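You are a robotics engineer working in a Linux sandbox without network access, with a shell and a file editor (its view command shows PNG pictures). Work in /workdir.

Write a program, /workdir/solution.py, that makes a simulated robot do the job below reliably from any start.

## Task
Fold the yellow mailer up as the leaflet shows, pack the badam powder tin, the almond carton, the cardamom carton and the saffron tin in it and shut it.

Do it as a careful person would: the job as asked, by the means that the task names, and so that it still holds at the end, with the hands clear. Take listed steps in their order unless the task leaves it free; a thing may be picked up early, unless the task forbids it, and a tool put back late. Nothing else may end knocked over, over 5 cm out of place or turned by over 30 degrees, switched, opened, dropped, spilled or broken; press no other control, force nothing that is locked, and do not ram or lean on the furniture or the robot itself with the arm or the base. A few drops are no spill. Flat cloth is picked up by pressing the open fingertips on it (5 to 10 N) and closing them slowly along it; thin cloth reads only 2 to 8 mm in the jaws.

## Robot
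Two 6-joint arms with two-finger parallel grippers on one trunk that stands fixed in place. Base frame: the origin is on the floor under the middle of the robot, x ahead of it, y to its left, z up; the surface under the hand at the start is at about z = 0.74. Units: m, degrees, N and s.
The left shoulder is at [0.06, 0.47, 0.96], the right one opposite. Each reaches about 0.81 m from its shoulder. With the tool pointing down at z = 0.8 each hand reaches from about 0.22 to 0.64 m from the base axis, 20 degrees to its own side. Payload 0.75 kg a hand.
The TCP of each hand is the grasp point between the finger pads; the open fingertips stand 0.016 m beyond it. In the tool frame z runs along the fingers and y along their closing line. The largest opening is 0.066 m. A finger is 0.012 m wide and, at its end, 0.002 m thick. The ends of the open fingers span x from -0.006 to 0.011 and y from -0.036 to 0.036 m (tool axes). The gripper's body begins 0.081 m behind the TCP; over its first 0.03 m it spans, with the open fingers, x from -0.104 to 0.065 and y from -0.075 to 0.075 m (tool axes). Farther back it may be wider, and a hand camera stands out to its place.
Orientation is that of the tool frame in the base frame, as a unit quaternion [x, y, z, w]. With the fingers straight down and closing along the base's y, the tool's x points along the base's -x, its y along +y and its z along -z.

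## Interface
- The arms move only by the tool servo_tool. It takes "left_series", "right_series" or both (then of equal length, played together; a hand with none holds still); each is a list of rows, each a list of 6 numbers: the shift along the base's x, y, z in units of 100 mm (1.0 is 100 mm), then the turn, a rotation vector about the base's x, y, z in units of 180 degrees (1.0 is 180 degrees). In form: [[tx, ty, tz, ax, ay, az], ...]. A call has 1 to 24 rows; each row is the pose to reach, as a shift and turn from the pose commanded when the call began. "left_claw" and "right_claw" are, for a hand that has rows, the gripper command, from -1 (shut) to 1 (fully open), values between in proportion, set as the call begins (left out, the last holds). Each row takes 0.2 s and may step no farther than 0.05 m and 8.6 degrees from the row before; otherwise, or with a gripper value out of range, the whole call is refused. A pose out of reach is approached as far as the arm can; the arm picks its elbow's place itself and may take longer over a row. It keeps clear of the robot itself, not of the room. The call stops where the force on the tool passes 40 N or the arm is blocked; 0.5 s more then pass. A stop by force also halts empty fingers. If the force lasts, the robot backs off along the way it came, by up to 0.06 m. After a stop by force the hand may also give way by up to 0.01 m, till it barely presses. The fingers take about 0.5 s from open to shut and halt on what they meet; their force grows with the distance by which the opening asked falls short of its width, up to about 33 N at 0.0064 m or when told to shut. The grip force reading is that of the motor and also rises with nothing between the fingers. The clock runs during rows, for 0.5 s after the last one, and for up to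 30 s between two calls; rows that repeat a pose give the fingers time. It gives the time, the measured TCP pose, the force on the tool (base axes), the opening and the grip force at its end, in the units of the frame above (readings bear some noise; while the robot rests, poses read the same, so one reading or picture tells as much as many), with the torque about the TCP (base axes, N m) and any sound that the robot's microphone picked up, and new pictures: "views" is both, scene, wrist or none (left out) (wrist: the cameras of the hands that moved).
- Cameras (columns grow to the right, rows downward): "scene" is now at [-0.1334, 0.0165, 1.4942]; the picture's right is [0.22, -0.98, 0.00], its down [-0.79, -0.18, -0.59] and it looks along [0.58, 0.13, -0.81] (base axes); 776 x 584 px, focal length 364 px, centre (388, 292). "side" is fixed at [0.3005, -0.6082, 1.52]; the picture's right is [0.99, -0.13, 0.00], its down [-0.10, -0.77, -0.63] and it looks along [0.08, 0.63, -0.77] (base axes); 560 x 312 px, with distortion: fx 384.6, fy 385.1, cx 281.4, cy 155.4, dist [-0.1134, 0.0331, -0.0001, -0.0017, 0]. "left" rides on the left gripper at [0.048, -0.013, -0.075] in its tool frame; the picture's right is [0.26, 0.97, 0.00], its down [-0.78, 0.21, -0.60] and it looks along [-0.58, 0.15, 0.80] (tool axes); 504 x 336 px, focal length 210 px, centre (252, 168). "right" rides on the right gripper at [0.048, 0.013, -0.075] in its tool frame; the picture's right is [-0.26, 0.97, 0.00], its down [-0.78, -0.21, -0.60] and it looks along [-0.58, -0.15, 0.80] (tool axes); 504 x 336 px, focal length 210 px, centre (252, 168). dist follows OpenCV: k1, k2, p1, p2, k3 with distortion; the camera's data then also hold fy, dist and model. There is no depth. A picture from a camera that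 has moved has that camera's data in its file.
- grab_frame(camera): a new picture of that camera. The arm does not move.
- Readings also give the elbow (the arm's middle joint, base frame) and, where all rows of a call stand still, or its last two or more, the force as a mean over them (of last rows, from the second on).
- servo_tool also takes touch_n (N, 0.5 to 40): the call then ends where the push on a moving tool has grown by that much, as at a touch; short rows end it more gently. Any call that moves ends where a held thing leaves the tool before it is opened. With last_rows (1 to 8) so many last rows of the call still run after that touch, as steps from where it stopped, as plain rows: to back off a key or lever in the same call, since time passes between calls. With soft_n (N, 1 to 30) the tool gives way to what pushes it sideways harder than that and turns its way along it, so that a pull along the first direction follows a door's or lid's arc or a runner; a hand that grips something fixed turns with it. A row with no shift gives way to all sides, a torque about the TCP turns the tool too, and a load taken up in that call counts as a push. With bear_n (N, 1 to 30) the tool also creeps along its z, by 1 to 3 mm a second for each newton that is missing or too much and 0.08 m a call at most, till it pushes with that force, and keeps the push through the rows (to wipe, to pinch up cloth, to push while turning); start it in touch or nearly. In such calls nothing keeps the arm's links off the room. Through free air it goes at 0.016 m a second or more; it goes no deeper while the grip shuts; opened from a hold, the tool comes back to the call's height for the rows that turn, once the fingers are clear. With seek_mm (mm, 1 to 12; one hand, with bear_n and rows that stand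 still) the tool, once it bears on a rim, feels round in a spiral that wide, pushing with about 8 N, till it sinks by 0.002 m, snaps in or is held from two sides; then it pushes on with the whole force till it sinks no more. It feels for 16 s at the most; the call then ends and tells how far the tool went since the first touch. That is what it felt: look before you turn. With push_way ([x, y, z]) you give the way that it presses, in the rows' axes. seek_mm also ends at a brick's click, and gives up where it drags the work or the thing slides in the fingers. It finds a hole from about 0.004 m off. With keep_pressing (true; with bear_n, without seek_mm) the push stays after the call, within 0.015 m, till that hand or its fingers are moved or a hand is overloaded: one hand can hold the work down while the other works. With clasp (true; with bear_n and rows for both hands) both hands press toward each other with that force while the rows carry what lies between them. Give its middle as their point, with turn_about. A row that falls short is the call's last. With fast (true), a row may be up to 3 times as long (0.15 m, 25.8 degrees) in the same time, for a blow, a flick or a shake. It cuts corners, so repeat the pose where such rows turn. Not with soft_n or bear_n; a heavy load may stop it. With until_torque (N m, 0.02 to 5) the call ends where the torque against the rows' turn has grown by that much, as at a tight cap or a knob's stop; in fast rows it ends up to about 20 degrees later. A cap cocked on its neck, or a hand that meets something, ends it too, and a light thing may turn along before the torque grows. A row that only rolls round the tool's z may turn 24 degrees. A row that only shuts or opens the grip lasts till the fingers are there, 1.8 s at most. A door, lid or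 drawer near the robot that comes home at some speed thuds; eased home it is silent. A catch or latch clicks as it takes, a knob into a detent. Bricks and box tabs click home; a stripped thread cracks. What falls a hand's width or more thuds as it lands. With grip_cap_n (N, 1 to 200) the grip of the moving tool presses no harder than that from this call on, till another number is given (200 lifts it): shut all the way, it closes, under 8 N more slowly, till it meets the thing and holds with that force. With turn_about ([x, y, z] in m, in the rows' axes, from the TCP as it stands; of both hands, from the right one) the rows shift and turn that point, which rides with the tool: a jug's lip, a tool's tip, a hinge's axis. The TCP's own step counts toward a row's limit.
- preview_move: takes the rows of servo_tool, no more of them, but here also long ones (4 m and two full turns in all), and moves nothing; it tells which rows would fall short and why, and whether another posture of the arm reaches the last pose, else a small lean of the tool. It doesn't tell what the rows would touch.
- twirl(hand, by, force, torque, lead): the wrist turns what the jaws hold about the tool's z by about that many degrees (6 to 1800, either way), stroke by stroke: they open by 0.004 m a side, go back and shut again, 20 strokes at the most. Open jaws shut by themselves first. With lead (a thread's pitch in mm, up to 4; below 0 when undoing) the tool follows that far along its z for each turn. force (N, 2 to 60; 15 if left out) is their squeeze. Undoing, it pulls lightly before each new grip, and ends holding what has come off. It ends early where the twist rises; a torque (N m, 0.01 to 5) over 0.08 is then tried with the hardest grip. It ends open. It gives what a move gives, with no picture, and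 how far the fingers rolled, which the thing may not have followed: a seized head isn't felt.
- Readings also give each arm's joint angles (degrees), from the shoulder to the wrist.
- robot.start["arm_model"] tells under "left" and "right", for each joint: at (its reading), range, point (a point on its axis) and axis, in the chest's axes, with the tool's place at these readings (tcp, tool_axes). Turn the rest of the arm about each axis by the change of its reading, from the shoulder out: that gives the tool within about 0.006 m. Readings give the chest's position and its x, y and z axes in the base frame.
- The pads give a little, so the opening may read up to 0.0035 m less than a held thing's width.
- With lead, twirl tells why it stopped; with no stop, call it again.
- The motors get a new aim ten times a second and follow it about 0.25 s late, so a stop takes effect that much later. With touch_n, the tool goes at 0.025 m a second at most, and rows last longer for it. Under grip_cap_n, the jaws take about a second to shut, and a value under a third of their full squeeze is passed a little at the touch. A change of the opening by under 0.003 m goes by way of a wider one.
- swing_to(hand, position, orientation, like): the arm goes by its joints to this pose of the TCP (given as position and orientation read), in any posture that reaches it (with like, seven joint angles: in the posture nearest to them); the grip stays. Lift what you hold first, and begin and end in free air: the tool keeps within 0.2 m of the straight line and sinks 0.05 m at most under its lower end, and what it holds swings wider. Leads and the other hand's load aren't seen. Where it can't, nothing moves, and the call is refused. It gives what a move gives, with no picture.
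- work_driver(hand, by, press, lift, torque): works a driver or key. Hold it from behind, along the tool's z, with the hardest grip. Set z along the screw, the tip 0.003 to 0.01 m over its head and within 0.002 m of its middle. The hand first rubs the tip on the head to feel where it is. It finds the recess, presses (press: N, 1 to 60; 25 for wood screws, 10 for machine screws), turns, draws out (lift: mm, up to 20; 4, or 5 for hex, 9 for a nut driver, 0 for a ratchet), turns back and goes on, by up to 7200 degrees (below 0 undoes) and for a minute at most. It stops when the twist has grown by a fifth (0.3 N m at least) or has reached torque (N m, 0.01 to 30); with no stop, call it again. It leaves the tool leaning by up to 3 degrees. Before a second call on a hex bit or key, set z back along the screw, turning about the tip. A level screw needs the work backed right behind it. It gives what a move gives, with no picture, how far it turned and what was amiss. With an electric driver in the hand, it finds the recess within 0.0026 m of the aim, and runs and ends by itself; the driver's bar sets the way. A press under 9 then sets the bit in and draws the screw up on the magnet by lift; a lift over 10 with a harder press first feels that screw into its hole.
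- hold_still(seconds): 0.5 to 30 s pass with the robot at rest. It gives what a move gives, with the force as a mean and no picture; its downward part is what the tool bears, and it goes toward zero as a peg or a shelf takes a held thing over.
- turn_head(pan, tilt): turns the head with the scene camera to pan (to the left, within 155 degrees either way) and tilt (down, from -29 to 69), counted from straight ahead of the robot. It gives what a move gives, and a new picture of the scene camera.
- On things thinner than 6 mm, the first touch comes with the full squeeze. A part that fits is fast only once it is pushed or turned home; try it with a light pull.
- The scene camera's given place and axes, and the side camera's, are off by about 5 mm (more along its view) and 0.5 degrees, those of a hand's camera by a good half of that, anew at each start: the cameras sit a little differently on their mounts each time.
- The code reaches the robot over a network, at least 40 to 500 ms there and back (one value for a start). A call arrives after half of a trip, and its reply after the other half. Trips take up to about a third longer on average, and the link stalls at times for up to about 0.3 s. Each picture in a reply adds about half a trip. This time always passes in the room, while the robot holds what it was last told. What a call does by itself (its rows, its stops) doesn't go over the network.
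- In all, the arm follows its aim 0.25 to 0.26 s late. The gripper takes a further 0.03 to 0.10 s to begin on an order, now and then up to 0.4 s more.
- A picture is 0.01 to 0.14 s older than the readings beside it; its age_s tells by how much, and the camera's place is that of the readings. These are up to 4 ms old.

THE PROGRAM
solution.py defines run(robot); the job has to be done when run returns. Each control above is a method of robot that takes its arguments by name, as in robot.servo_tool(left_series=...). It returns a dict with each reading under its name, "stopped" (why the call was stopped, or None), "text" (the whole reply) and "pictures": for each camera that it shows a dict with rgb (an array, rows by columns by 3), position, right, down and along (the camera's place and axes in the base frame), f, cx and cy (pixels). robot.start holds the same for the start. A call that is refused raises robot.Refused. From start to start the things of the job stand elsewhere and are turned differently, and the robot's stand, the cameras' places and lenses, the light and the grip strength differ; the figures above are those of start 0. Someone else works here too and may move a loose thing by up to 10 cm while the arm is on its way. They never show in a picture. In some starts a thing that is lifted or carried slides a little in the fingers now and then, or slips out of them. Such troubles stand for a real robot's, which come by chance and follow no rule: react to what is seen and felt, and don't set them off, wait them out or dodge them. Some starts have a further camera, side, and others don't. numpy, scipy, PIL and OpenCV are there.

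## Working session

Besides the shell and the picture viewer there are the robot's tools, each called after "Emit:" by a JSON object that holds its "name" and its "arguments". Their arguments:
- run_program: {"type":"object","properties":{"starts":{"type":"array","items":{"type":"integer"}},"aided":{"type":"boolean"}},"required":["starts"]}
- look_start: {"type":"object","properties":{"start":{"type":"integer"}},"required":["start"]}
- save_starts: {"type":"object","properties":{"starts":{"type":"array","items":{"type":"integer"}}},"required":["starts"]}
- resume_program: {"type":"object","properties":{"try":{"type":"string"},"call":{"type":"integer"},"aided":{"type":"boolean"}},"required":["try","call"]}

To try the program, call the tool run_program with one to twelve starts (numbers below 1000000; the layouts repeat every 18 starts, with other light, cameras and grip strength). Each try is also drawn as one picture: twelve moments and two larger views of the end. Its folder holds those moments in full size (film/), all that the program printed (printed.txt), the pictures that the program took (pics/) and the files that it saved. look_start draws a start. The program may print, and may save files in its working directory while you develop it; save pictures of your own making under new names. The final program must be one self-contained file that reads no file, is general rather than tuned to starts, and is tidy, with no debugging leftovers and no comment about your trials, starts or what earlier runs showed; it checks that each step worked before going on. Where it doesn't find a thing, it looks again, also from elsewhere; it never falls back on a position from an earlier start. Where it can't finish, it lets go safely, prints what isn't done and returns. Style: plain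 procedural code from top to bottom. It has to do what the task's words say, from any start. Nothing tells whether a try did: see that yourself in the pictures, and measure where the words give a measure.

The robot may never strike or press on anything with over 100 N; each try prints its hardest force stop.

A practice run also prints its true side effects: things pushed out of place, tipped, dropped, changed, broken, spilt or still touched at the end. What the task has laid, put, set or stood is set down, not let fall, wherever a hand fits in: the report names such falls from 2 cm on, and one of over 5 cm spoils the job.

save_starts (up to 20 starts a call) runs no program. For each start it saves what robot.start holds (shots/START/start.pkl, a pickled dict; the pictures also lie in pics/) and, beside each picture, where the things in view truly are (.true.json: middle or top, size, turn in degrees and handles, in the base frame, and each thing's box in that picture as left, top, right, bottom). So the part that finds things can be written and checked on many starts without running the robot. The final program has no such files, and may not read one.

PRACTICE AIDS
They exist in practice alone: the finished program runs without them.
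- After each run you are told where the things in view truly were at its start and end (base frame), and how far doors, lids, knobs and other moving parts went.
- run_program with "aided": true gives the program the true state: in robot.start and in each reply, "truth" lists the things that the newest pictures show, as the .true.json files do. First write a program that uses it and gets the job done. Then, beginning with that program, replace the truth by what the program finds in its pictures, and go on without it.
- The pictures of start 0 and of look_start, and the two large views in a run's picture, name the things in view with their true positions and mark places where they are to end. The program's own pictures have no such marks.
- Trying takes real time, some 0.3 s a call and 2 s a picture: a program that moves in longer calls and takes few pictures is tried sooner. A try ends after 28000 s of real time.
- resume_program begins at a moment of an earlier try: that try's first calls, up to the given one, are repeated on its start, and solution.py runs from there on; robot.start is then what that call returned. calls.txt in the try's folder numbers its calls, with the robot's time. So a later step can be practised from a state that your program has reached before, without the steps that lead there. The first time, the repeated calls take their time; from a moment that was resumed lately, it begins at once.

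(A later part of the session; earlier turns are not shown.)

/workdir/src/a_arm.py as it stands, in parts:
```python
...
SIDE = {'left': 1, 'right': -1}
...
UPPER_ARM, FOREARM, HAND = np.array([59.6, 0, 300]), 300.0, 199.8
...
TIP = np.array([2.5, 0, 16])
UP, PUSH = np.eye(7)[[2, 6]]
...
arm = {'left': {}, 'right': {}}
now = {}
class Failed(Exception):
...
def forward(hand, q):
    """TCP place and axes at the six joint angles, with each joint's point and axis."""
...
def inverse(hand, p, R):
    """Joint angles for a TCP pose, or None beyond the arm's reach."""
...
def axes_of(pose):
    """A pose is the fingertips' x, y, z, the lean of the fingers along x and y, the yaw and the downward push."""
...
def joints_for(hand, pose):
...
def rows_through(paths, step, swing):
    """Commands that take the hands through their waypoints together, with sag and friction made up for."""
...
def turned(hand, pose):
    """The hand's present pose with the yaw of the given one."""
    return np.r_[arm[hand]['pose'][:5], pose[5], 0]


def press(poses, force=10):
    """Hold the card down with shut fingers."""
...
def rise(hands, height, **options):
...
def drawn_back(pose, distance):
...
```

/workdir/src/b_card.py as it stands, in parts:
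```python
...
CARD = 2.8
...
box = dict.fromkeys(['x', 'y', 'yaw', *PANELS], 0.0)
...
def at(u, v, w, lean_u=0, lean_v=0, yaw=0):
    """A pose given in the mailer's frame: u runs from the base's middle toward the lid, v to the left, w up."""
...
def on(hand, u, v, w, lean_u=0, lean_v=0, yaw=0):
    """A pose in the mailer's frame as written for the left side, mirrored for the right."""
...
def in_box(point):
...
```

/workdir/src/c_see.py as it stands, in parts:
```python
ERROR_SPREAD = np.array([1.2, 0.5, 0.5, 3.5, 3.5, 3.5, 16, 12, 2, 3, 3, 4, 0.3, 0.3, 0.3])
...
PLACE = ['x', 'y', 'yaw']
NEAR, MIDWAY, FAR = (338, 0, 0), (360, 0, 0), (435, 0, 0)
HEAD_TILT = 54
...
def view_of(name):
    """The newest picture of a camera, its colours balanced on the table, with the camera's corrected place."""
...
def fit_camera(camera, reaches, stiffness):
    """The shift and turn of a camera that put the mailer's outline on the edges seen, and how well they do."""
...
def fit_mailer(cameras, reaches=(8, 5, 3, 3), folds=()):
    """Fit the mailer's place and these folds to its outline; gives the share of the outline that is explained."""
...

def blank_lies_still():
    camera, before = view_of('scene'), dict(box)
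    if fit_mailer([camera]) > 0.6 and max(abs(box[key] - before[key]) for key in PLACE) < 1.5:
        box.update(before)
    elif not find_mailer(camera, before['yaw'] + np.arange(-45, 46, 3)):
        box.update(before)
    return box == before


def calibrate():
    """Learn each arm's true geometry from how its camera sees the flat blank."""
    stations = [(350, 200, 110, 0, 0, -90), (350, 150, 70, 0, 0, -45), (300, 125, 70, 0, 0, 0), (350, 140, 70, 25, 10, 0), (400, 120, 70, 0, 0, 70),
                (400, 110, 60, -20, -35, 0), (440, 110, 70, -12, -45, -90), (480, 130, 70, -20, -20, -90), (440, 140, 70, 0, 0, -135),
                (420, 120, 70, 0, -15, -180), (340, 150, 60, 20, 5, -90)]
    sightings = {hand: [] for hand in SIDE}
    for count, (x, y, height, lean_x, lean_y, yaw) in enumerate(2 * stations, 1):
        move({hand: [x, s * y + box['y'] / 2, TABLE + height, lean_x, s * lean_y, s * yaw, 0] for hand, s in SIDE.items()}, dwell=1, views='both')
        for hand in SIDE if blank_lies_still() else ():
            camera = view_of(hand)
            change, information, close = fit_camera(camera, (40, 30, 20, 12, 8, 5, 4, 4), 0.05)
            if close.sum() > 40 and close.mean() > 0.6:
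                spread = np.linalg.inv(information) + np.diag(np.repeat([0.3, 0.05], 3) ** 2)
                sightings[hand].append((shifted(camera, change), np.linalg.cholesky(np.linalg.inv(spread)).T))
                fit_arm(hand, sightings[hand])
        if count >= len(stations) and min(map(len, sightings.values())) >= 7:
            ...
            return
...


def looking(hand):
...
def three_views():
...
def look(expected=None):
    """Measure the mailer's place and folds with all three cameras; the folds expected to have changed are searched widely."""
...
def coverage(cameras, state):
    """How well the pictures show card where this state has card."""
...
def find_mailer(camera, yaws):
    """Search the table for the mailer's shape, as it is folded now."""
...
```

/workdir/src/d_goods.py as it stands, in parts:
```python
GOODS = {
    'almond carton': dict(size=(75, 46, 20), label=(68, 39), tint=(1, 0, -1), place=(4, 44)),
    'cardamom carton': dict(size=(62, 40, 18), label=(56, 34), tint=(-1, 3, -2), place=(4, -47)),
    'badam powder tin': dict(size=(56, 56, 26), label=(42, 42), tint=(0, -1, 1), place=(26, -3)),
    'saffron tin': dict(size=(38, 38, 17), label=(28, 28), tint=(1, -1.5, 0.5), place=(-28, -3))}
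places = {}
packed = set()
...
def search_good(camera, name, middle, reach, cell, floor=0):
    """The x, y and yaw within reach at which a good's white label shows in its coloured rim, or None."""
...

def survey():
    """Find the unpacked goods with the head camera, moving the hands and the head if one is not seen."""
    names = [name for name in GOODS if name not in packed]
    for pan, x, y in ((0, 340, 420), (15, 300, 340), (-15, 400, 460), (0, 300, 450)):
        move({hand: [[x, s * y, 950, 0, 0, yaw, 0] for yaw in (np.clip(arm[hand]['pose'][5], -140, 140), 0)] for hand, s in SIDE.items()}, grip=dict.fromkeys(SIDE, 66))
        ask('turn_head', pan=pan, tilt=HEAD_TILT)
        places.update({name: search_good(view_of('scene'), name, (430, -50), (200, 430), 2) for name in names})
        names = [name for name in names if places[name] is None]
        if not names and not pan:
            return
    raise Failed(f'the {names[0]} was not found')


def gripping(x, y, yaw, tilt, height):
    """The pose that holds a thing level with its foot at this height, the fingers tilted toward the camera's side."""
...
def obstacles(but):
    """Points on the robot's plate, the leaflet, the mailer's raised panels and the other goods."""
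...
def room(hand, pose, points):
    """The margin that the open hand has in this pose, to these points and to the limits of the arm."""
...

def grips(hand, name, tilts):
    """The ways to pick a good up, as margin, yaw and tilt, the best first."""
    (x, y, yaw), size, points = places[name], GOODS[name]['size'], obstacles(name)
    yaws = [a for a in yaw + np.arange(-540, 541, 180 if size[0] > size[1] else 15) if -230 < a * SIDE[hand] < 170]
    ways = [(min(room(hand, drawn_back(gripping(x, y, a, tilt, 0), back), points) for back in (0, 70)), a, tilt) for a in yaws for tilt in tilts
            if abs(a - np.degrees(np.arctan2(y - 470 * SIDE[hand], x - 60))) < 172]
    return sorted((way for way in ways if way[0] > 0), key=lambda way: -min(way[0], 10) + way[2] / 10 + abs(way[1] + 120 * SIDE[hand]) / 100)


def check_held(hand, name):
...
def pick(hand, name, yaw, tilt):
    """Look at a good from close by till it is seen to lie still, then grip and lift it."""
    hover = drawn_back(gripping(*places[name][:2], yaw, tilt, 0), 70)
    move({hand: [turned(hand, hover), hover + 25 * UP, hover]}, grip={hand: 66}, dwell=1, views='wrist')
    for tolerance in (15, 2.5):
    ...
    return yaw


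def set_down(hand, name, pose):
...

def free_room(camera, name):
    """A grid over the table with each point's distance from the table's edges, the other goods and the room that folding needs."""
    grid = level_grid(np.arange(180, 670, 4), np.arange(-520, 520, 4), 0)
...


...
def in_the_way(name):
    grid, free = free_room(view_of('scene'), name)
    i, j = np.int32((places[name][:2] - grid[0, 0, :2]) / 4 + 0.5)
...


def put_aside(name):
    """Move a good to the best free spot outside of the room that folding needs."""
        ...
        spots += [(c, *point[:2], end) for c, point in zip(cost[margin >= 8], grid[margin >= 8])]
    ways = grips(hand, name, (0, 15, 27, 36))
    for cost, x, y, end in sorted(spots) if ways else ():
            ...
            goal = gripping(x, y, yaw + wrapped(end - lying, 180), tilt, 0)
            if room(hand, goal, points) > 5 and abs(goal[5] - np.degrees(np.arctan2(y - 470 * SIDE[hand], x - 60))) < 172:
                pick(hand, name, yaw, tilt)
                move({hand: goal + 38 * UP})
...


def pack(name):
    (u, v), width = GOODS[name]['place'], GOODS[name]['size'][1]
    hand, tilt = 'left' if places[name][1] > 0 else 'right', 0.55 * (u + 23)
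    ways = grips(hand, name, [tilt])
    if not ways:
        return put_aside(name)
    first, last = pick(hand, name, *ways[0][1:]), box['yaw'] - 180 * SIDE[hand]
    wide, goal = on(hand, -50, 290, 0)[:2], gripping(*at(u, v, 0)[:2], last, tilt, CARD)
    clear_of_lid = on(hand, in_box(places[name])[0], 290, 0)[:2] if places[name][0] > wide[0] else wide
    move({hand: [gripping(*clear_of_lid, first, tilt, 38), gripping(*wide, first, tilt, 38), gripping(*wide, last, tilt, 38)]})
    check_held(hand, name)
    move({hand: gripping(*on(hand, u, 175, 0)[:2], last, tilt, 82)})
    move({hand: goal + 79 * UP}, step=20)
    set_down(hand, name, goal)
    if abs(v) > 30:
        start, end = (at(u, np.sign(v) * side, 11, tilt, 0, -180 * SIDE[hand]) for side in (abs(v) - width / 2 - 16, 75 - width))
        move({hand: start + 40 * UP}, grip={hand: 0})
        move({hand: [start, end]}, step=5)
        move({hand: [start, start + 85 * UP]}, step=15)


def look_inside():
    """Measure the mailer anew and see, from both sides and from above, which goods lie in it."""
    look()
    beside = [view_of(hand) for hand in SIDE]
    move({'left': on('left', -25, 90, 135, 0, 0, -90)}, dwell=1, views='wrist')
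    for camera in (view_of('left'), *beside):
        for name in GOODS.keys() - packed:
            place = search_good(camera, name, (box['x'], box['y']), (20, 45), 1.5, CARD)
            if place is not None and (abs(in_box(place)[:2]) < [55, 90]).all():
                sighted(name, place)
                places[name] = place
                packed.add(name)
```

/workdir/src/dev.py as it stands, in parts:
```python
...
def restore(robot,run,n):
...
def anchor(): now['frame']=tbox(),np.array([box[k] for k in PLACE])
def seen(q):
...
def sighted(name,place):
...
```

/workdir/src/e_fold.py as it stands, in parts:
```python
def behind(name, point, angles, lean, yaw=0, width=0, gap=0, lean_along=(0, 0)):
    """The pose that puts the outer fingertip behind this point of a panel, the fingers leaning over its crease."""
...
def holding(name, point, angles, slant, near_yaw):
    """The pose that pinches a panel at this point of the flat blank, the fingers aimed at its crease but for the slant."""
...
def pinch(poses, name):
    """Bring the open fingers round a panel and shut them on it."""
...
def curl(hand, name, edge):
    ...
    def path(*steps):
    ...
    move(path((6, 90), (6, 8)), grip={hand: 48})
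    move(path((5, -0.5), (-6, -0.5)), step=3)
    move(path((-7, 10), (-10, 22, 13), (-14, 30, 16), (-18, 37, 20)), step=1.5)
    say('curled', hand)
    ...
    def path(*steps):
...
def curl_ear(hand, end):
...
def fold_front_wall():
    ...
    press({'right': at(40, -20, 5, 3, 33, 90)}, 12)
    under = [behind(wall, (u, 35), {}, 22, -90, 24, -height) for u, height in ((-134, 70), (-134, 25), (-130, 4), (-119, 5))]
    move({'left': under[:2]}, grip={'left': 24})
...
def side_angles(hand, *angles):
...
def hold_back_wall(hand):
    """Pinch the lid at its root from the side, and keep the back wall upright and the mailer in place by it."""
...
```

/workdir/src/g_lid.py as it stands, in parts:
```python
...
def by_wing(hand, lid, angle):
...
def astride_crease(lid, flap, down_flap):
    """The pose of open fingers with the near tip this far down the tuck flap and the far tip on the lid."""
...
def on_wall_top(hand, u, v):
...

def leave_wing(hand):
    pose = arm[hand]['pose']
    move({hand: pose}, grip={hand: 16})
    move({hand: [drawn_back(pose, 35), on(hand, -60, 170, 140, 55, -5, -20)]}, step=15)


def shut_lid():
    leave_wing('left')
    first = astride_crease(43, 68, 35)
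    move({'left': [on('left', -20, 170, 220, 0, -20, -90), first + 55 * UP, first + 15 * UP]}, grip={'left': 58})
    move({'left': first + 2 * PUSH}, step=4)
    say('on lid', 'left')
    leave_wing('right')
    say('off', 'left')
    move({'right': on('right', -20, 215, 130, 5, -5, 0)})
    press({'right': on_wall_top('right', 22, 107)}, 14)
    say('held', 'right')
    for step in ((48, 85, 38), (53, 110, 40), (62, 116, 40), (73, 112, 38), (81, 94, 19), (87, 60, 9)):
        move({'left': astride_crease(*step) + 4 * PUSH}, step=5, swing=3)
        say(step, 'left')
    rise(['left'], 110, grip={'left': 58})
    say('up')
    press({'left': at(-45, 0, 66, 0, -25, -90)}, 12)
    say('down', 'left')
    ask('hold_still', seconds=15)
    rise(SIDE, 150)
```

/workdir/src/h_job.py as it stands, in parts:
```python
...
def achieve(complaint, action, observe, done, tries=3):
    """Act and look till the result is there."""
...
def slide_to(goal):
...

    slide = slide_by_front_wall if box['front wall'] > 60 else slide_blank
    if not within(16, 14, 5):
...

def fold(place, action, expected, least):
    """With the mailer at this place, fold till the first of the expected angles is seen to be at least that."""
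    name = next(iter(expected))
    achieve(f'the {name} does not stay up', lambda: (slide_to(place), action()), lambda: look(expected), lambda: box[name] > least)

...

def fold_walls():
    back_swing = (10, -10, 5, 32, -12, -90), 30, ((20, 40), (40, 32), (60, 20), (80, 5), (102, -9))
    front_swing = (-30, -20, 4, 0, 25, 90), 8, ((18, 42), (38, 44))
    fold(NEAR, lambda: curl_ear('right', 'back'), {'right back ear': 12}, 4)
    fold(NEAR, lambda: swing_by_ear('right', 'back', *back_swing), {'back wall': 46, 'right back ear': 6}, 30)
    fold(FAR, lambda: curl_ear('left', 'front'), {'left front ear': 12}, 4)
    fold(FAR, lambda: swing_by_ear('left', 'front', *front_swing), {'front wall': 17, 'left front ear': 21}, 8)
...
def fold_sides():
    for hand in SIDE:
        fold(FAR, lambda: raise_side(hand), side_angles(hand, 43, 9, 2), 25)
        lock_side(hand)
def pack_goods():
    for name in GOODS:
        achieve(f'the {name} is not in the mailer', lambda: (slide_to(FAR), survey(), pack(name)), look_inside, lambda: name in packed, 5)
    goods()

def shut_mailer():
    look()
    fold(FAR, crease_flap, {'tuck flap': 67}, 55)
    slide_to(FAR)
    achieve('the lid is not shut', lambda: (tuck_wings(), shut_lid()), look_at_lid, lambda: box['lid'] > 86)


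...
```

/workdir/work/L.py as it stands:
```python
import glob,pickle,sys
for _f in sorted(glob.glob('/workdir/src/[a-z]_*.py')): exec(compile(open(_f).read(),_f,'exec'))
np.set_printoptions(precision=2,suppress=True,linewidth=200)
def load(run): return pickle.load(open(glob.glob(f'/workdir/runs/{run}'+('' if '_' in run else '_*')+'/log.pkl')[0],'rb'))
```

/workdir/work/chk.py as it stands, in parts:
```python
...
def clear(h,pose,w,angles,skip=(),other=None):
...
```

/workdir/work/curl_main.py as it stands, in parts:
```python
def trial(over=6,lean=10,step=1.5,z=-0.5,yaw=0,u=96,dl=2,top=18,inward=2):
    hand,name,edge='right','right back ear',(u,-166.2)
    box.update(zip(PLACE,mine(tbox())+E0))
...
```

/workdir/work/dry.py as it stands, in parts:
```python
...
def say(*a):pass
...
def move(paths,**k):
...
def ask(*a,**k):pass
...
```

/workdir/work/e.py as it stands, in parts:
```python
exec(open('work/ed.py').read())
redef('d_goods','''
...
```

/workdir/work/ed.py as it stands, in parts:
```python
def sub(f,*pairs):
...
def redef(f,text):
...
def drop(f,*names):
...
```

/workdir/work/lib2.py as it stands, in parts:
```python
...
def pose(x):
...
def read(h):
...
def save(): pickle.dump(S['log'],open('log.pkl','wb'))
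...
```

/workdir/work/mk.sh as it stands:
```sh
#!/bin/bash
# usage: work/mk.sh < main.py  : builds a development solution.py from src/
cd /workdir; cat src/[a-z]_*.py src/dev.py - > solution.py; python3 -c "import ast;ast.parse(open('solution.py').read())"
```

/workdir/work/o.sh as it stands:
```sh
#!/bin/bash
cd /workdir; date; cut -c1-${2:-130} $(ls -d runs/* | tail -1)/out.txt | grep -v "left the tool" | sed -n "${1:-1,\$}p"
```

View /workdir/work/a.png

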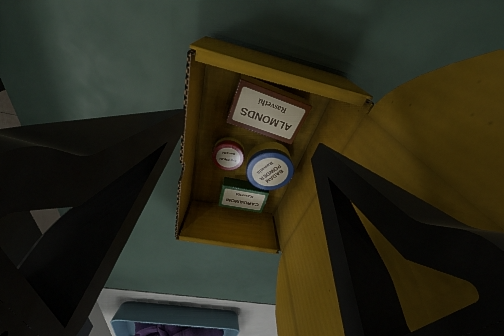

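```bash
cd /workdir && cp -r src old/src_081 && python3 - <<'E'
exec(open('work/ed.py').read())
sub('c_see',("blank_lies_still() else","mailer_lies_still(1.5) else"),("def blank_lies_still","def mailer_lies_still"))
redef('c_see','''
def mailer_lies_still(tolerance):
    """Whether the head camera's newest picture shows the mailer where it was; if not, its new place is taken."""
    camera, before = view_of('scene'), dict(box)
    found = fit_mailer([camera]) > 0.6 or find_mailer(camera, before['yaw'] + np.arange(-45, 46, 3))
    if not found or max(abs(box[key] - before[key]) for key in PLACE) < tolerance:
        box.update(before)
    return box == before
def head_views():
    """Pictures of the table from the head camera, each with the hands and the head elsewhere."""
    for pan, x, y in ((0, 340, 420), (15, 300, 340), (-15, 400, 460), (0, 300, 450)):
        move({hand: [[x, s * y, 950, 0, 0, yaw, 0] for yaw in (np.clip(arm[hand]['pose'][5], -140, 140), 0)] for hand, s in SIDE.items()}, grip=dict.fromkeys(SIDE, 66))
        ask('turn_head', pan=pan, tilt=HEAD_TILT)
        camera = view_of('scene')
        if pan:
            ask('turn_head', pan=0, tilt=HEAD_TILT)
        yield camera
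''')
redef('d_goods','''
def survey():
    """Find the goods that are not packed yet."""
    names = [name for name in GOODS if name not in packed]
    for camera in head_views():
        found = {name: search_good(camera, name, (430, -50), (200, 430), 2) for name in names}
        places.update({name: place for name, place in found.items() if place is not None})
        names = [name for name in names if found[name] is None]
        if not names:
            return
    raise Failed(f'the {names[0]} was not found')
''')
s=open('src/d_goods.py').read()
s=s.replace('''def grips(hand''','''def room_along(hand, route, points):
    """The least margin on the way through these poses, up to what counts as ample."""
    return min(15, *(room(hand, pose, points) for leg in zip(route, route[1:]) for pose in np.linspace(*leg, 12)[1:]))


def clearest(hand, routes, points):
    return max(routes, key=lambda route: room_along(hand, [arm[hand]['pose'], *route], points))


def grips(hand''')
open('src/d_goods.py','w').write(s)
sub('d_goods',("    move({hand: [turned(hand, hover), hover + 25 * UP, hover]}, grip={hand: 66}, dwell=1, views='wrist')",
"    routes = [[turned(hand, hover), hover + height * UP, hover] for height in (25, 70, 110)]\n    move({hand: clearest(hand, routes, obstacles(name))}, grip={hand: 66}, dwell=1, views='wrist')"),
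("def grips(hand, name, tilts):","def grips(hand, name, tilts=(0, 15, 27, 36)):"),
("ways = grips(hand, name, (0, 15, 27, 36))","ways = grips(hand, name)"),
("""            if room(hand, goal, points) > 5 and abs(goal[5] - np.degrees(np.arctan2(y - 470 * SIDE[hand], x - 60))) < 172:
""","""            route = [gripping(*places[name][:2], yaw, tilt, 38), goal + 38 * UP, goal]
            if wrist_reaches(hand, x, y, goal[5]) and room(hand, goal, points) > 5 and room_along(hand, route, points) > 0:
"""),
("""for a in yaws for tilt in tilts
            if abs(a - np.degrees(np.arctan2(y - 470 * SIDE[hand], x - 60))) < 172]""","""for a in yaws for tilt in tilts]"""),
("if -230 < a * SIDE[hand] < 170]","if -230 < a * SIDE[hand] < 170 and wrist_reaches(hand, x, y, a)]"),
("def room_along(",'''def wrist_reaches(hand, x, y, yaw):
    return abs(yaw - np.degrees(np.arctan2(y - 470 * SIDE[hand], x - 60))) < 172


def room_along('''),
("free_room(view_of('scene'), name)","free_room(view_of('scene'))"),("def free_room(camera, name):","def free_room(camera):"),("table's edges, the other goods and the room","table's edges and the room"))
redef('d_goods','''
def pack(name):
    """Carry a good low round the standing lid, over the wall and down; cartons are then pushed on to the wall."""
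    (u, v), width = GOODS[name]['place'], GOODS[name]['size'][1]
    hand, tilt = 'left' if places[name][1] > 0 else 'right', 0.55 * (u + 23)
    if in_mailer(places[name]):
        return packed.add(name)
    ways = grips(hand, name, [tilt])
    if not ways:
        if not grips(hand, name):
            slide_to(np.add(FAR, [0, -65 * SIDE[hand], 0]))
            survey()
        return put_aside(name)
    first, last, along = pick(hand, name, *ways[0][1:]), -180 * SIDE[hand], max(in_box(places[name])[0], -50)
    routes = [[gripping(*on(hand, ahead, wide, 0)[:2], yaw, tilt, 38) for ahead, yaw in ((along, first), between, (-50, last))]
              for wide in (260, 290, 320, 345) for between in ((-50, first), (along, last))]
    move({hand: clearest(hand, routes, obstacles(name))}, views='scene')
    check_held(hand, name)
    mailer_lies_still(5)
    beside, goal = (gripping(*pose[:2], last + box['yaw'], tilt, CARD) for pose in (on(hand, u, 175, 0), at(u, v, 0)))
    move({hand: beside + 79 * UP})
    move({hand: goal + 79 * UP}, step=20)
    set_down(hand, name, goal)
    if abs(v) > 30:
        start, end = (at(u, np.sign(v) * side, 11, tilt, 0, last) for side in (abs(v) - width / 2 - 16, 75 - width))
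        move({hand: start + 40 * UP}, grip={hand: 0})
        move({hand: [start, end]}, step=5)
        move({hand: [start, start + 85 * UP]}, step=15)
def in_mailer(place):
    return place is not None and (abs(in_box(place)[:2]) < [55, 90]).all()
def look_inside(name):
    """Measure the mailer anew and see from above, with one hand's camera or else the other's, whether a good lies in it."""
    look()
    for hand in SIDE:
        move({hand: on(hand, -25, 90, 135, 0, 0, -90)}, dwell=1, views='wrist')
        place = search_good(view_of(hand), name, (box['x'], box['y']), (20, 45), 1.5, CARD)
        sighted(name, place)
        if in_mailer(place):
            places[name] = place
            return packed.add(name)
        move({hand: looking(hand)})
''')
sub('e_fold',("move(path((5, -0.5), (-6, -0.5)), step=3)\n    move(path((-7, 10), (-10, 22, 13), (-14, 30, 16), (-18, 37, 20)), step=1.5)",
"move(path((5, -0.5), (-9, -0.5)), step=3)\n    move(path((-10, 10), (-12, 20), (-16, 30, 15), (-19, 37, 20)), step=3)"),
("    under = [behind(wall","""    if box['left front ear'] > 12 and box[wall] < 30:
        press({'left': at(-77, 155, 4, 0, -20, -90)}, 3)
        ask('hold_still', seconds=8)
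        say('flat', 'left')
        rise(['left'], 70)
    under = [behind(wall"""))
sub('h_job',("box['front wall'] > 60 else","box['front wall'] > 72 else"),
("def fold(place, action, expected, least):","def fold(place, action, expected, least, tries=3):"),("lambda: box[name] > least)","lambda: box[name] > least, tries)"),
("ear': 12}, 4)","ear': 12}, 4, 8)"),("pack(name)), look_inside,","pack(name)), lambda: look_inside(name),"),
("    fold(FAR, lambda: curl_ear('left'","    make_room()\n    fold(FAR, lambda: curl_ear('left'"),
("        fold(FAR, lambda: raise_side","        make_room()\n        fold(FAR, lambda: raise_side"))
drop('h_job','prepare')
sub('h_job',("def fold_walls():",'''def make_room():
    """Put aside the goods that are newly found where the folding needs room."""
    before = dict(places)
    survey()
    for name in GOODS:
        if name not in before or np.hypot(*(places[name] - before[name])[:2]) > 10:
            achieve(f'the {name} is in the way', lambda: put_aside(name), survey, lambda: not in_the_way(name), 4)


def prepare():
    box.update(zip(PLACE, NEAR))
    if not any(find_mailer(camera, range(-180, 180, 3)) for camera in head_views()):
        raise Failed('the mailer was not found')
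    now['head error'] = fit_camera(view_of('scene'), (4, 3), np.repeat([0.2, 2], 3))[0]
    anchor()
    calibrate()
    make_room()


def fold_walls():'''))
E
cat work/dry.py
```

```text
# kinematic dry run of the folding steps under random calibration errors
exec(open('/workdir/work/L.py').read())
def say(*a):pass
def tab(h):return ''
Q=[]
def move(paths,**k):
    rows=rows_through({h:np.vstack([arm[h]['pose'],p]) for h,p in paths.items()},30,8)
    for h in rows: arm[h].update(rows[h][-1]);Q.extend(np.r_[r['q'],SIDE[h],in_box(r['pose']),r['pose'][3:6]] for r in rows[h])
def ask(*a,**k):pass
def sync(h):pass
def opening(h):return 2
def read_pose(h):return arm[h]['pose']
now['clicks']=0
seat=seat_tabs
def seat_tabs(h,c): seat(h,0)
S=[('slide',338,lambda:slide_blank((405,0,0))),('curlb',338,lambda:curl_ear('right','back')),('swingb',338,lambda:swing_by_ear('right','back',(10,-10,5,32,-12,-90),30,((20,40),(40,32),(60,20),(80,5),(102,-9)))),
('curlf',435,lambda:curl_ear('left','front')),('swingf',435,lambda:swing_by_ear('left','front',(-30,-20,4,0,25,90),8,((18,42),(38,44)))),('front',435,fold_front_wall),('sl2',435,lambda:slide_by_front_wall(MIDWAY)),('back',360,fold_back_wall),
('earf',435,lambda:fold_ear('left','front')),('earb',435,lambda:fold_ear('left','back')),('raise',435,lambda:raise_side('left')),('top',435,lambda:press_wall('left')),('roll',435,lambda:roll_side('left')),('flap',435,crease_flap),('lid',435,lambda:(tuck_wings(),shut_lid()))]
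rng=np.random.default_rng(0)
for name,x,f in S:
    if sys.argv[1:] and name not in sys.argv: continue
    out=[];fails=[]
    for k in range(12):
        box.update(x=x+rng.uniform(-9,9),y=rng.uniform(-8,8),yaw=rng.uniform(-3,3));box.update({'back wall':46 if name=='back' else 78,'front wall':78});Q.clear()
        for h in SIDE:
            arm[h].update(errors=rng.normal(size=15)*ERROR_SPREAD*.8,pose=looking(h),play=np.zeros(6));q=joints_for(h,looking(h));arm[h].update(q=q,sent=forward(h,q)[:2])
        try: f();q=np.array(Q);out.append([q[:,2].min(),-abs(q[:,3]).max(),q[:,4].min(),-q[:,4].max(),-abs(q[:,5]).max()])
        except Failed as e: fails.append(str(e))
    print(name,abs(np.min(out,0)).round() if out else '',len(fails),fails[:1],q[q[:,4].argmin()][6:].round())
```

```bash
cd /workdir && cat > work/drypack.py <<'E'
exec(open('/workdir/work/L.py').read())
import time
def say(*a):pass
def sighted(*a):pass
M=[]
def move(paths,**k):
    rows=rows_through({h:np.vstack([arm[h]['pose'],p]) for h,p in paths.items()},30,8)
    for h in rows:
        arm[h].update(rows[h][-1]);M.append(min(room(h,r['pose'],PTS) for r in rows[h]))
def ask(*a,**k):pass
def check_held(*a):pass
def view_of(*a):pass
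def search_good(c,name,*a):return places[name]
def mailer_lies_still(t):pass
def put_aside(n): raise Failed('aside')
def slide_to(n): raise Failed('slide')
rng=np.random.default_rng(int(sys.argv[1]))
box.update(x=435,y=0,yaw=0);box.update({'back wall':86,'front wall':87})
for h in SIDE: box.update(side_angles(h,90,90,90));box[h+' front ear']=box[h+' back ear']=90
ok=0
for k in range(60):
    name=list(GOODS)[k%4];s=1 if k%2==0 else -1;places.clear()
    x=rng.uniform(240,600);y=s*rng.uniform(140 if k%3==0 else 260,370);places[name]=np.array([x,y,rng.uniform(0,180)*(k%4<2)]);PTS=obstacles(name);M.clear()
    for h in SIDE:
        arm[h].update(errors=rng.normal(size=15)*ERROR_SPREAD*.8,pose=np.array([340,420*SIDE[h],950,0,0,0,0.]),play=np.zeros(6));q=joints_for(h,arm[h]['pose']);arm[h].update(q=q,sent=forward(h,q)[:2])
    t=time.time()
    try: pack(name);r=''
    except Failed as e: r=str(e)
    if r or min(M[:7])<6: print(name[:4],places[name].round(),np.round(M[:8]),r,'%.1f'%(time.time()-t))
    else: ok+=1
print(ok)
E
python3 work/drypack.py 0; python3 work/dry.py front curlb curlf
```

```text
saff [ 324. -324.    0.] [33. 27. 19. 19. 23. 20. 22.] the right hand cannot reach [407.  -3. 829.  -3.   0. 180.   0.] 0.2
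card [ 254. -304.  102.] [25. 18.  4.  4. 13. 18. 20. 18.]  0.4
saff [ 382. -286.    0.] [41. 37. 30. 30. 33. 24. 26. -6.] the right hand cannot reach [407.  -3. 750.  -3.   0. 180.   0.] 0.3
bada [595. 350.   0.] [10. 15. 25. 25. 25.  4.  7. 15.]  0.2
almo [597. 144.  67.] [] slide 0.0
almo [459. 147.  90.] [] aside 0.0
saff [ 267. -367.    0.] [30. 23. 12. 12. 18. 19. 21.] the right hand cannot reach [407.  -3. 829.  -3.   0. 180.   0.] 0.2
saff [ 489. -161.    0.] [] aside 0.1
card [ 575. -306.   20.] [] aside 0.0
saff [ 305. -365.    0.] [29. 23. 14. 14. 18. 18. 21.] the right hand cannot reach [407.  -3. 829.  -3.   0. 180.   0.] 0.1
card [ 400. -240.    6.] [] the right hand cannot reach [ 340. -420.  950.    0.    0.  186.    0.] 0.0
49
curlb [67. 44. 36. 61. 71.] 0 [] [  1.  96.  50.   3.   1. -20. -89.]
curlf [92. 58. 23. 61. 69.] 0 [] [  1. -96. 152.  42.  -0. -28.  -1.]
front [50. 47. 21. 62. 85.] 0 [] [  1. -56.  35.  61.  20. -19. -89.]
```

```bash
cd /workdir && python3 - <<'E'
exec(open('work/L.py').read())
E=[]
for d in sorted(glob.glob('runs/081*')+glob.glob('runs/071*')+glob.glob('runs/073*')):
    L=load(d[5:]);st=L[-1]['state']
    for h in SIDE: E.append(st['arm'][h]['errors'])
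E=np.array(E);np.save('work/errors.npy',E);print(len(E));print(E[::2].mean(0),E[::2].std(0),E[1::2].mean(0),E[1::2].std(0),E.min(0),E.max(0),sep='\n')
box.update(x=435,y=0,yaw=0);box.update({'back wall':86,'front wall':87})
for h in SIDE: box.update(side_angles(h,90,90,90));box[h+' front ear']=box[h+' back ear']=90
arm['right']['errors']=np.zeros(15)
for u in (-28,-24):
  for t in (-3,0,3,6,9):
    p=gripping(435+u,-3,180,t,CARD);R=axes_of(p)
    x, y, back = ((obstacles('') - p[:3]) @ R * [1, 1, -1]).T
    flare = np.clip(back, 0, 68) * 0.41
    parts = [(abs(x) - 5 - flare, abs(y) - 35 - flare, -back, back - 91), (abs(x) - 29, abs(y) - 82, 87 - back, back - 220),
             (abs(x - 45) - 26, abs(y) - 39, 77 - back, back - 116), (abs(x + 70) - 43, abs(y) - 25, 100 - back, back - 153)]
    print(u,t,[round(np.max(q,0).min()) for q in parts],round(np.linalg.norm(p[:3]-R@TIP-HAND*R[:,2]-[60,-470,960])))
E
```

```text
40
[-0.38  0.03 -0.07  0.98 -0.56  0.24 -1.22  0.57 -0.21 -0.05  0.04 -1.02 -0.09 -0.09  0.  ]
[ 0.49  0.26  0.45  1.52  1.79  2.74 10.89  7.04  0.85  2.17  1.1   2.75  0.17  0.14  0.02]
[ 0.04  0.13 -0.15  0.17  0.61  0.09  3.05  1.25  0.31  1.04  0.61 -1.32 -0.   -0.15 -0.01]
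[0.85 0.23 0.33 2.88 1.85 2.17 8.22 6.51 0.95 1.93 1.38 1.81 0.2  0.14 0.01]
[ -1.34  -0.38  -0.8   -6.08  -5.43  -5.12 -32.87 -11.49  -1.97  -4.08  -2.11  -5.35  -0.41  -0.4   -0.04]
[ 1.55  0.59  0.88  3.68  4.16  5.6  18.51 15.11  1.83  4.16  3.36  3.18  0.34  0.24  0.03]
-28 -3 [17, 28, 24, 48] 587
-28 0 [13, 31, 26, 46] 580
-28 3 [9, 29, 29, 44] 574
-28 6 [6, 28, 33, 42] 567
-28 9 [2, 26, 39, 40] 561
-24 -3 [21, 28, 20, 48] 590
-24 0 [17, 31, 23, 46] 583
-24 3 [13, 29, 28, 44] 576
-24 6 [10, 27, 33, 41] 570
-24 9 [6, 26, 38, 39] 563
```

```bash
cd /workdir && python3 - <<'E'
exec(open('work/ed.py').read())
sub('d_goods',("0.55 * (u + 23)","max(0.55 * (u + 23), 3)"))
sub('a_arm',("return np.r_[arm[hand]['pose'][:5], pose[5], 0]","return np.r_[arm[hand]['pose'][:5], np.clip(pose[5], -150, 150), 0]"),("present pose with the yaw of the given one.","present pose, turned toward the yaw of the given one."))
for f in ('work/dry.py','work/drypack.py'):
    s=open(f).read()
    s=s.replace("errors=rng.normal(size=15)*ERROR_SPREAD*.8","errors=np.load('/workdir/work/errors.npy')[rng.integers(40)]")
    s=s.replace("range(12):","range(40):").replace("uniform(-9,9),y=rng.uniform(-8,8),yaw=rng.uniform(-3,3)","uniform(-16,16),y=rng.uniform(-14,14),yaw=rng.uniform(-5,5)")
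    s=s.replace("('lid',435,","('hold',435,lambda:hold_back_wall('left')),('look',435,lambda:move({'left':on('left', -25, 90, 135, 0, 0, -90)})),('lid',435,")
    open(f,'w').write(s)
E
python3 work/drypack.py 1; python3 work/dry.py | cut -c1-190
```

```text
card [ 254. -262.   83.] [44. 26.  4.  4.  9. 20. 20. 18.]  0.2
card [ 539. -154.  149.] [] slide 0.0
58
slide [92. 30.  8. 57. 76.] 0 [] [ -1. -14. -90.   4.   6.  20.  94.]
curlb [60. 45. 27. 69. 70.] 0 [] [  -1.   96. -152.   42.    2.   28.   -3.]
swingb [ 55. 105.  29.  88. 171.] 0 [] [  -1.   96. -133.   15.    1.   32.   -2.]
curlf [86. 56. 19. 68. 76.] 0 [] [  1. -96. 152.  42.  -1. -28.  -3.]
swingf [ 65. 138.  17.  73.  87.] 0 [] [  1. -96. 133.  15.  -0. -32.  -1.]
front [60. 45. 18. 66. 88.] 0 [] [  1. -56.  35.  61.  21. -18. -85.]
sl2 [ 87.  20.  11.  68. 156.] 0 [] [ -1. -76. -60.  44.  11.  22. -88.]
back [ 50. 145.  23.  94. 149.] 1 ['the right hand cannot reach [ 559. -110.  853.  -20.   77. -120.    0.]'] [  1. -30. 195.  15.   2. -35. -87.]
earf [ 70.  38.  11.  67. 147.] 0 [] [   1. -100.  141.   26.    9.  -20.   93.]
earb [ 43. 152.  13.  81. 139.] 0 [] [  1.  35.  76.  36.  27. -41.  92.]
raise [ 86.  68.  11.  65. 143.] 0 [] [ -1. -76. -65.  59.  13.  27. -91.]
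top [ 78.  22.  41.  65. 131.] 0 [] [  1. -12. 104.  66.  17.  -1.  56.]
roll [ 77. 114.  15.  63.  74.] 0 [] [  1. -32.  93.  60.   8. -32.  -3.]
flap [ 51. 166.  24.  84. 121.] 0 [] [  -1.   -8. -101.   66.   10.   41.   -5.]
hold [ 65. 103.  47.  81. 144.] 0 [] [  1.  14. 206. 135.  -0. -29. -80.]
look [55. 17. 54. 86. 69.] 0 [] [  1. -13. 190. 139.  -0. -11. -90.]
lid [ 25. 112.  17. 102. 158.] 0 [] [  1.  41. 122. 149.  28. -24. -37.]
```

```bash
cd /workdir && python3 - <<'E'
exec(open('work/ed.py').read())
sub('c_see',("(360, 0, 0)","(355, 0, 0)"))
drop('g_lid','tuck_wings','leave_wing','shut_lid')
drop('h_job','look_at_lid')
open('src/g_lid.py','a').write('''def leave_wing(hand):
    pose = arm[hand]['pose']
    move({hand: pose}, grip={hand: 16})
    move({hand: [drawn_back(pose, 35), on(hand, -60, 170, 140, 55, -5, -20)]}, step=15)


def straddle_lid(lid):
    pose = astride_crease(lid, max(box['tuck flap'], 68), 35)
    move({'left': [on('left', -20, 170, 220, 0, -20, -90), pose + 55 * UP, pose + 15 * UP]}, grip={'left': 58})
    move({'left': pose + 2 * PUSH}, step=4)
    say('on lid', 'left')


def tuck_wings():
    """Fold both wings square, lead them into the mailer with the lid, and leave the left hand holding the lid there."""
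    lid, first = box['lid'], {hand: by_wing(hand, box['lid'], box[hand + ' lid wing']) for hand in SIDE}
    move({hand: [on(hand, 0, 230, 200, 0, -30, -90), drawn_back(first[hand], 60)] for hand in SIDE}, grip=dict.fromkeys(SIDE, 40))
    pinch(first, 'lid wing')
    move({hand: [by_wing(hand, lid, angle) for angle in np.linspace(box[hand + ' lid wing'], 92, 8)] for hand in SIDE}, step=8, swing=4)
    move({hand: [by_wing(hand, angle, 92) for angle in np.linspace(lid, 43, 6)] for hand in SIDE}, step=8, swing=4)
    say('swung', *SIDE)
    leave_wing('left')
    straddle_lid(43)
    leave_wing('right')
    say('off', 'left')
    move({'right': on('right', -20, 215, 130, 5, -5, 0)})


def shut_lid():
    """Bring the lid down with its flap bent under so that it goes in behind the front wall, and press it home."""
    if box['lid'] < 40:
        slide_to(FAR)
        tuck_wings()
    else:
        straddle_lid(box['lid'])
    press({'right': on_wall_top('right', 22, 107)}, 14)
    say('held', 'right')
    for step in ((48, 85, 38), (53, 110, 40), (62, 116, 40), (73, 112, 38), (81, 94, 19), (87, 60, 9)):
        if step[0] > box['lid']:
            move({'left': astride_crease(*step) + 4 * PUSH}, step=5, swing=3)
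            say(step, 'left')
    rise(['left'], 110, grip={'left': 58})
    say('up')
    press({'left': at(-45, 0, 66, 0, -25, -90)}, 12)
    say('down', 'left')
    ask('hold_still', seconds=15)
    rise(SIDE, 150)


def look_at_lid():
    """Measure the lid, its flap and its wings; those that show nowhere outside of the mailer are tucked in."""
    cameras = three_views()
    box.update({'back wall': 88, 'tuck flap': 80, 'left lid wing': 85, 'right lid wing': 85})
    for reaches in ((16, 10, 6), (6, 4, 3)):
        box['lid'] = max(range(91, -4, -3), key=lambda angle: coverage(cameras, dict(box, lid=angle)) + angle / 2)
        fit_mailer(cameras, reaches)
    for name in ('lid', *TUCKED):
        box[name] = max(range(91, -4, -2), key=lambda angle: coverage(cameras, {**box, name: angle}) + angle / 2)
    say([box[name] for name in ('lid', *TUCKED)])
    seen(0)


''')
s=open('src/g_lid.py').read()
open('src/g_lid.py','w').write("TUCKED = ('tuck flap', 'left lid wing', 'right lid wing')\n\n\n"+s)
redef('h_job','''
def shut_mailer():
    look()
    fold(FAR, crease_flap, {'tuck flap': 67}, 55)
    achieve('the lid is not shut', shut_lid, look_at_lid, lambda: box['lid'] > 86 and min(box[name] for name in TUCKED) > 76, 4)
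''')
E
work/mk.sh <<'E'
def main(robot):
    global say
    restore(robot,'080_start110',503)
    _say=say;todo=['swung',(53, 110, 40),(73, 112, 38)]
    def say(tag,*h):
        _say(tag,*h)
        if todo and isinstance(tag,(str,tuple)) and tag==todo[0]:
            del todo[0];raise Failed('provoked')
    achieve('the lid is not shut', shut_lid, look_at_lid, lambda: box['lid'] > 86 and min(box[name] for name in TUCKED) > 76, 5)
E
```

```text
(no output)
```

Emit:
{"name": "resume_program", "arguments": {"try": "080_start110", "call": 503, "aided": true}}

```text
start 110: the program ran to its end; ended at 1498 s after 61 calls; force stops 0; side effects: none; picture: runs/084_start110/film.png
truly, at the start (base frame, m): yellow mailer middle [0.313, 0.024, 0.741], turned -116.0 degrees; badam powder tin middle [0.323, 0.341, 0.753], turned 56.0 degrees; yellow mailer inside top [0.316, 0.023, 0.743], turned -116.0 degrees; almond carton middle [0.505, 0.246, 0.75], turned -76.0 degrees; cardamom carton middle [0.485, -0.278, 0.749], turned -93.0 degrees; saffron tin middle [0.407, -0.273, 0.748], turned -165.0 degrees; yellow mailer right lid wing middle [0.437, -0.17, 0.741], turned to 0.0 degrees (shut 90.0, open 0.0); yellow mailer right back ear middle [0.341, -0.139, 0.741], turned to 0.0 degrees (shut 90.0, open 0.0); yellow mailer left wall top middle [0.389, 0.182, 0.741], turned to 0.0 degrees (shut 90.0, open 0.0); yellow mailer left outer wall middle [0.374, 0.15, 0.741], turned to 0.0 degrees (shut 90.0, open 0.0); yellow mailer left inner wall middle [0.404, 0.213, 0.741], turned to 0.0 degrees (shut 90.0, open 0.0); yellow mailer left front ear middle [0.285, 0.188, 0.741], turned to -0.0 degrees (shut 90.0, open 0.0); yellow mailer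 left back ear middle [0.459, 0.103, 0.741], turned to 0.0 degrees (shut 90.0, open 0.0); yellow mailer lid middle [0.488, -0.061, 0.741], turned to -0.0 degrees (shut 90.0, open 0.0); yellow mailer back wall middle [0.401, -0.019, 0.741], turned to -0.0 degrees (shut 90.0, open 0.0); yellow mailer right outer wall middle [0.252, -0.102, 0.741], turned to 0.0 degrees (shut 90.0, open 0.0)
truly, at the end (base frame, m): yellow mailer middle [0.434, 0.009, 0.742], turned -88.0 degrees; badam powder tin middle [0.459, 0.006, 0.756], turned -92.0 degrees; yellow mailer inside top [0.438, 0.009, 0.743], turned -88.0 degrees; almond carton middle [0.436, 0.074, 0.753], turned -2.0 degrees; cardamom carton middle [0.441, -0.056, 0.752], turned -180.0 degrees; saffron tin middle [0.403, 0.003, 0.751], turned -102.0 degrees; yellow mailer left lid wing middle [0.461, 0.122, 0.862], turned to 50.3 degrees (shut 90.0, open 0.0); yellow mailer right lid wing middle [0.466, -0.102, 0.862], turned to 53.1 degrees (shut 90.0, open 0.0); yellow mailer left wall top middle [0.431, 0.114, 0.804], turned to 93.6 degrees (shut 90.0, open 0.0); yellow mailer right wall top middle [0.436, -0.096, 0.804], turned to 94.8 degrees (shut 90.0, open 0.0); yellow mailer left outer wall middle [0.431, 0.117, 0.773], turned to 89.6 degrees (shut 90.0, open 0.0); yellow mailer right outer wall middle [0.436, -0.1, 0.773], turned to 89.6 degrees (shut 90.0, open 0.0); yellow mailer left front ear middle [0.393, 0.113, 0.773], turned to 89.6 degrees (shut 90.0, open 0.0); yellow mailer right front ear middle [0.398, -0.097, 0.773], turned to 89.6 degrees (shut 90.0, open 0.0); yellow mailer left inner wall middle [0.431, 0.11, 0.773], turned to 85.8 degrees (shut 90.0, open 0.0); yellow mailer right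 inner wall middle [0.436, -0.093, 0.773], turned to 84.5 degrees (shut 90.0, open 0.0)
truly, parts that move: yellow mailer right lid wing turns from 90 (shut) to 0 (open) degrees: 0 at the start, -0.3 to 92.4 on the way, 53.1 at the end; yellow mailer right back ear turns from 90 (shut) to 0 (open) degrees: 0 at the start, 0 to 90.1 on the way, 89.6 at the end; yellow mailer left wall top turns from 90 (shut) to 0 (open) degrees: 0 at the start, 0 to 94.6 on the way, 93.6 at the end; yellow mailer left outer wall turns from 90 (shut) to 0 (open) degrees: 0 at the start, 0 to 90.1 on the way, 89.6 at the end; yellow mailer left inner wall turns from 90 (shut) to 0 (open) degrees: 0 at the start, 0 to 109.1 on the way, 85.8 at the end; yellow mailer left front ear turns from 90 (shut) to 0 (open) degrees: -0 at the start, -0 to 89.7 on the way, 89.6 at the end; yellow mailer left back ear turns from 90 (shut) to 0 (open) degrees: 0 at the start, 0 to 89.7 on the way, 89.6 at the end; yellow mailer lid turns from 90 (shut) to 0 (open) degrees: -0 at the start, -0.5 to 19.3 on the way, 19.3 at the end
```

```bash
cd /workdir && work/o.sh 1,50 170
```

```text
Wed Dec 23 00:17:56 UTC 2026
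MARK 503 the lid is not shut
MARK 503 the mailer is off its place
507 front wall bw:87 fw:87 lbe:90 lfe:90 liw:86 low:90 lwt:94 rbe:90 rfe:90 riw:84 row:90 rwt:95 tf:66 x:416 y:9 | r off 0 -1 -1 F13 w2.5 
508 slid x:431 z:2 | r off -1 -1 -1 F13 w2.5 
514 LOOK q0.68 e[-0.   0.5  0.2] liw 90/86,rwt 90/95;  
517 lid wing  | l off 0 0 -1 F12 w1.9 | r off 1 1 -1 F17 w2.0 
520 swung llw:90 rlw:92 x:434 yaw:2 | l off 0 -1 3 F5 w1.9 | r off 1 1 0 F9 w2.0 
520 provoked  
529 [21, 65, 45, 49] llw:50 rlw:53 
529 LOOK q0.00 e[-1.5  0.6  0.3] llw 45/50,liw 90/86,rlw 49/53,rwt 90/95,riw 90/84;  
MARK 529 the lid is not shut
529 the right hand cannot reach [ 416. -161.  915.   37.   29.   56.    0.  
537 [21, 63, 45, 49]  
537 LOOK q0.00 e[-1.4  0.6  0.3] llw 45/50,liw 90/86,rlw 49/53,rwt 90/95,riw 90/84;  
MARK 537 the lid is not shut
537 the right hand cannot reach [ 416. -161.  915.   37.   29.   56.    0.  
545 [21, 63, 45, 49]  
545 LOOK q0.00 e[-1.5  0.6  0.3] llw 45/50,liw 90/86,rlw 49/53,rwt 90/95,riw 90/84;  
MARK 545 the lid is not shut
545 the right hand cannot reach [ 416. -161.  915.   37.   29.   56.    0.  
553 [21, 63, 43, 51]  
553 LOOK q0.00 e[-1.6  0.6  0.5] llw 43/50,liw 90/86,rwt 90/95,riw 90/84;  
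MARK 553 the lid is not shut
554 left hand out of reach, approached as far as the arm can row 13 (row 13: the arm can't take that pose from this posture; short by 0.006 m and 2.0 degrees)
554 a pose was out of reach  
564 [21, 63, 45, 49] l:19 
564 LOOK q0.00 e[-1.5  0.5  0.3] llw 45/50,liw 90/86,rlw 49/53,rwt 90/95,riw 90/84;  
ERR the lid is not shut
```

```bash
cd /workdir && python3 - <<'E'
exec(open('work/L.py').read())
box.update(x=435,y=0,yaw=0);arm['left']['errors']=np.zeros(15)
def J(p):
    R=axes_of(p);q=inverse('left',p[:3]-R@TIP,R);return None if q is None else q[2:].round()
def bw(lid,angle,sl): return holding('left lid wing', (213, 138), {'back wall': 87, 'lid': lid, 'left lid wing': angle}, -sl, (angle - 90))
for lid,w,sl in ((0,0,51),(0,25,51),(0,50,51),(0,92,51),(20,92,51),(43,92,51),(20,50,51),(10,50,51),(20,50,35),(20,50,25),(20,92,30),(43,92,30),(20,70,51)):
    p=bw(lid,w,sl);print(lid,w,sl,in_box(p).round(),p[3:6].round(),J(p),J(drawn_back(p,30)),J(drawn_back(p,60)))
E
```

```text
0 0 51 [ 74. 138. 148.] [ -3. -39. -89.] [ 77.  43.  61. -85.] [ 77.  42.  64. -85.] [ 77.  41.  67. -84.]
0 25 51 [ 57. 134. 149.] [ 14. -35. -64.] [ 95.  41.  37. -63.] [ 97.  39.  39. -62.] [ 99.  38.  42. -61.]
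0 50 51 [ 43. 123. 149.] [ 27. -25. -39.] [101.   6.  22.  -5.] [104.   6.  24.  -5.] [106.   5.  27.  -5.]
0 92 51 [ 33.  95. 150.] [36.  1.  2.] [ 85. -39.  50.  77.] [ 86. -38.  53.  76.] [ 86. -37.  56.  76.]
20 92 51 [  6.  95. 132.] [56.  1.  2.] [100. -76.  50. 118.] [103. -74.  52. 117.] [104. -71.  55. 116.]
43 92 51 [-16.  95. 102.] [79.  2.  3.] [ 105. -101.   70.  149.] [108. -98.  72. 150.] [110. -94.  74. 150.]
20 50 51 [ 15. 123. 135.] [ 46. -27. -44.] [ 119. -123.   16.  120.] [ 123. -117.   16.  115.] [ 127. -109.   16.  108.]
10 50 51 [ 28. 123. 143.] [ 36. -26. -42.] [111. -38.   9.  37.] [115. -33.  10.  32.] [118. -28.  13.  27.]
20 50 35 [ 15. 123. 135.] [ 57. -39. -46.] [ 126. -162.   39.  159.] [ 132. -161.   40.  158.] [ 138. -160.   41.  158.]
20 50 25 [ 15. 123. 135.] [ 63. -47. -48.] [ 129. -170.   55.  165.] [ 135. -169.   58.  165.] [ 141. -168.   61.  165.]
20 92 30 [  6.  95. 132.] [77.  2.  2.] [ 104. -100.   66.  142.] [106. -97.  68. 142.] [109. -94.  71. 142.]
43 92 30 [-16.  95. 102.] [100.   3.   3.] [  99. -112.   91.  158.] [ 101. -108.   93.  159.] [ 102. -104.   95.  160.]
20 70 51 [  8. 111. 133.] [ 53. -14. -22.] [113. -96.  32. 116.] [117. -92.  34. 114.] [121. -88.  36. 111.]
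```

```bash
cd /workdir && python3 - <<'E'
exec(open('work/ed.py').read())
sub('g_lid',("""    lid, first = box['lid'], {hand: by_wing(hand, box['lid'], box[hand + ' lid wing']) for hand in SIDE}
    move({hand: [on(hand, 0, 230, 200, 0, -30, -90), drawn_back(first[hand], 60)] for hand in SIDE}, grip=dict.fromkeys(SIDE, 40))
""","""    lid, bent = box['lid'], {hand: np.clip(1.6 * box[hand + ' lid wing'], 0, 88) for hand in SIDE}
    first = {hand: by_wing(hand, lid, a) for hand, a in bent.items()}
    move({hand: [on(hand, 0, 230, 200, a / 3, a / 3 - 30, a - 90), drawn_back(first[hand], 60)] for hand, a in bent.items()},
         grip={hand: 40 + a / 3 for hand, a in bent.items()})
"""),("np.linspace(box[hand + ' lid wing'], 92, 8)","np.linspace(bent[hand], 92, 8)"))
s=open('work/dry.py').read()
s=s.replace("('lid',435,lambda:(tuck_wings(),shut_lid()))","('lid',435,shut_lid),('lid2',435,lambda:(box.update({'lid':rng.uniform(0,25),'left lid wing':46,'right lid wing':50}),shut_lid()))").replace("now['clicks']=0","now['clicks']=0\ndef slide_to(g):pass")
open('work/dry.py','w').write(s)
E
python3 work/dry.py lid lid2 | cut -c1-200
work/mk.sh <<'E'
def main(robot):
    global say
    restore(robot,'084_start110',529)
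    _say=say;todo=[(53, 110, 40),(73, 112, 38)]
    def say(tag,*h):
        _say(tag,*h)
        if todo and isinstance(tag,(str,tuple)) and tag==todo[0]:
            del todo[0];raise Failed('provoked')
    achieve('the lid is not shut', shut_lid, look_at_lid, lambda: box['lid'] > 86 and min(box[name] for name in TUCKED) > 76, 4)
E
```

```text
Traceback (most recent call last):
  File "/workdir/work/dry.py", line 30, in <module>
    print(name,abs(np.min(out,0)).round() if out else '',len(fails),fails[:1],q[q[:,4].argmin()][6:].round())
                                                                                ~^^^^^
IndexError: too many indices for array: array is 1-dimensional, but 2 were indexed
```

```bash
cd /workdir && sed -i 's/,q\[q\[:,4\].argmin()\]\[6:\].round())/,q[q[:,4].argmin()][6:].round() if out else "")/' work/dry.py && python3 work/dry.py lid lid2 | cut -c1-200; tail -3 work/dry.py | cut -c1-250
```

```text
        try: f();q=np.array(Q);out.append([q[:,2].min(),-abs(q[:,3]).max(),q[:,4].min(),-q[:,4].max(),-abs(q[:,5]).max()])
        except Failed as e: fails.append(str(e))
    print(name,abs(np.min(out,0)).round() if out else '',len(fails),fails[:1],q[q[:,4].argmin()][6:].round() if out else "")Traceback (most recent call last):
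  File "/workdir/work/dry.py", line 30, in <module>
    print(name,abs(np.min(out,0)).round() if out else '',len(fails),fails[:1],q[q[:,4].argmin()][6:].round() if out else "")
                                                                                ~^^^^^
IndexError: too many indices for array: array is 1-dimensional, but 2 were indexed
```

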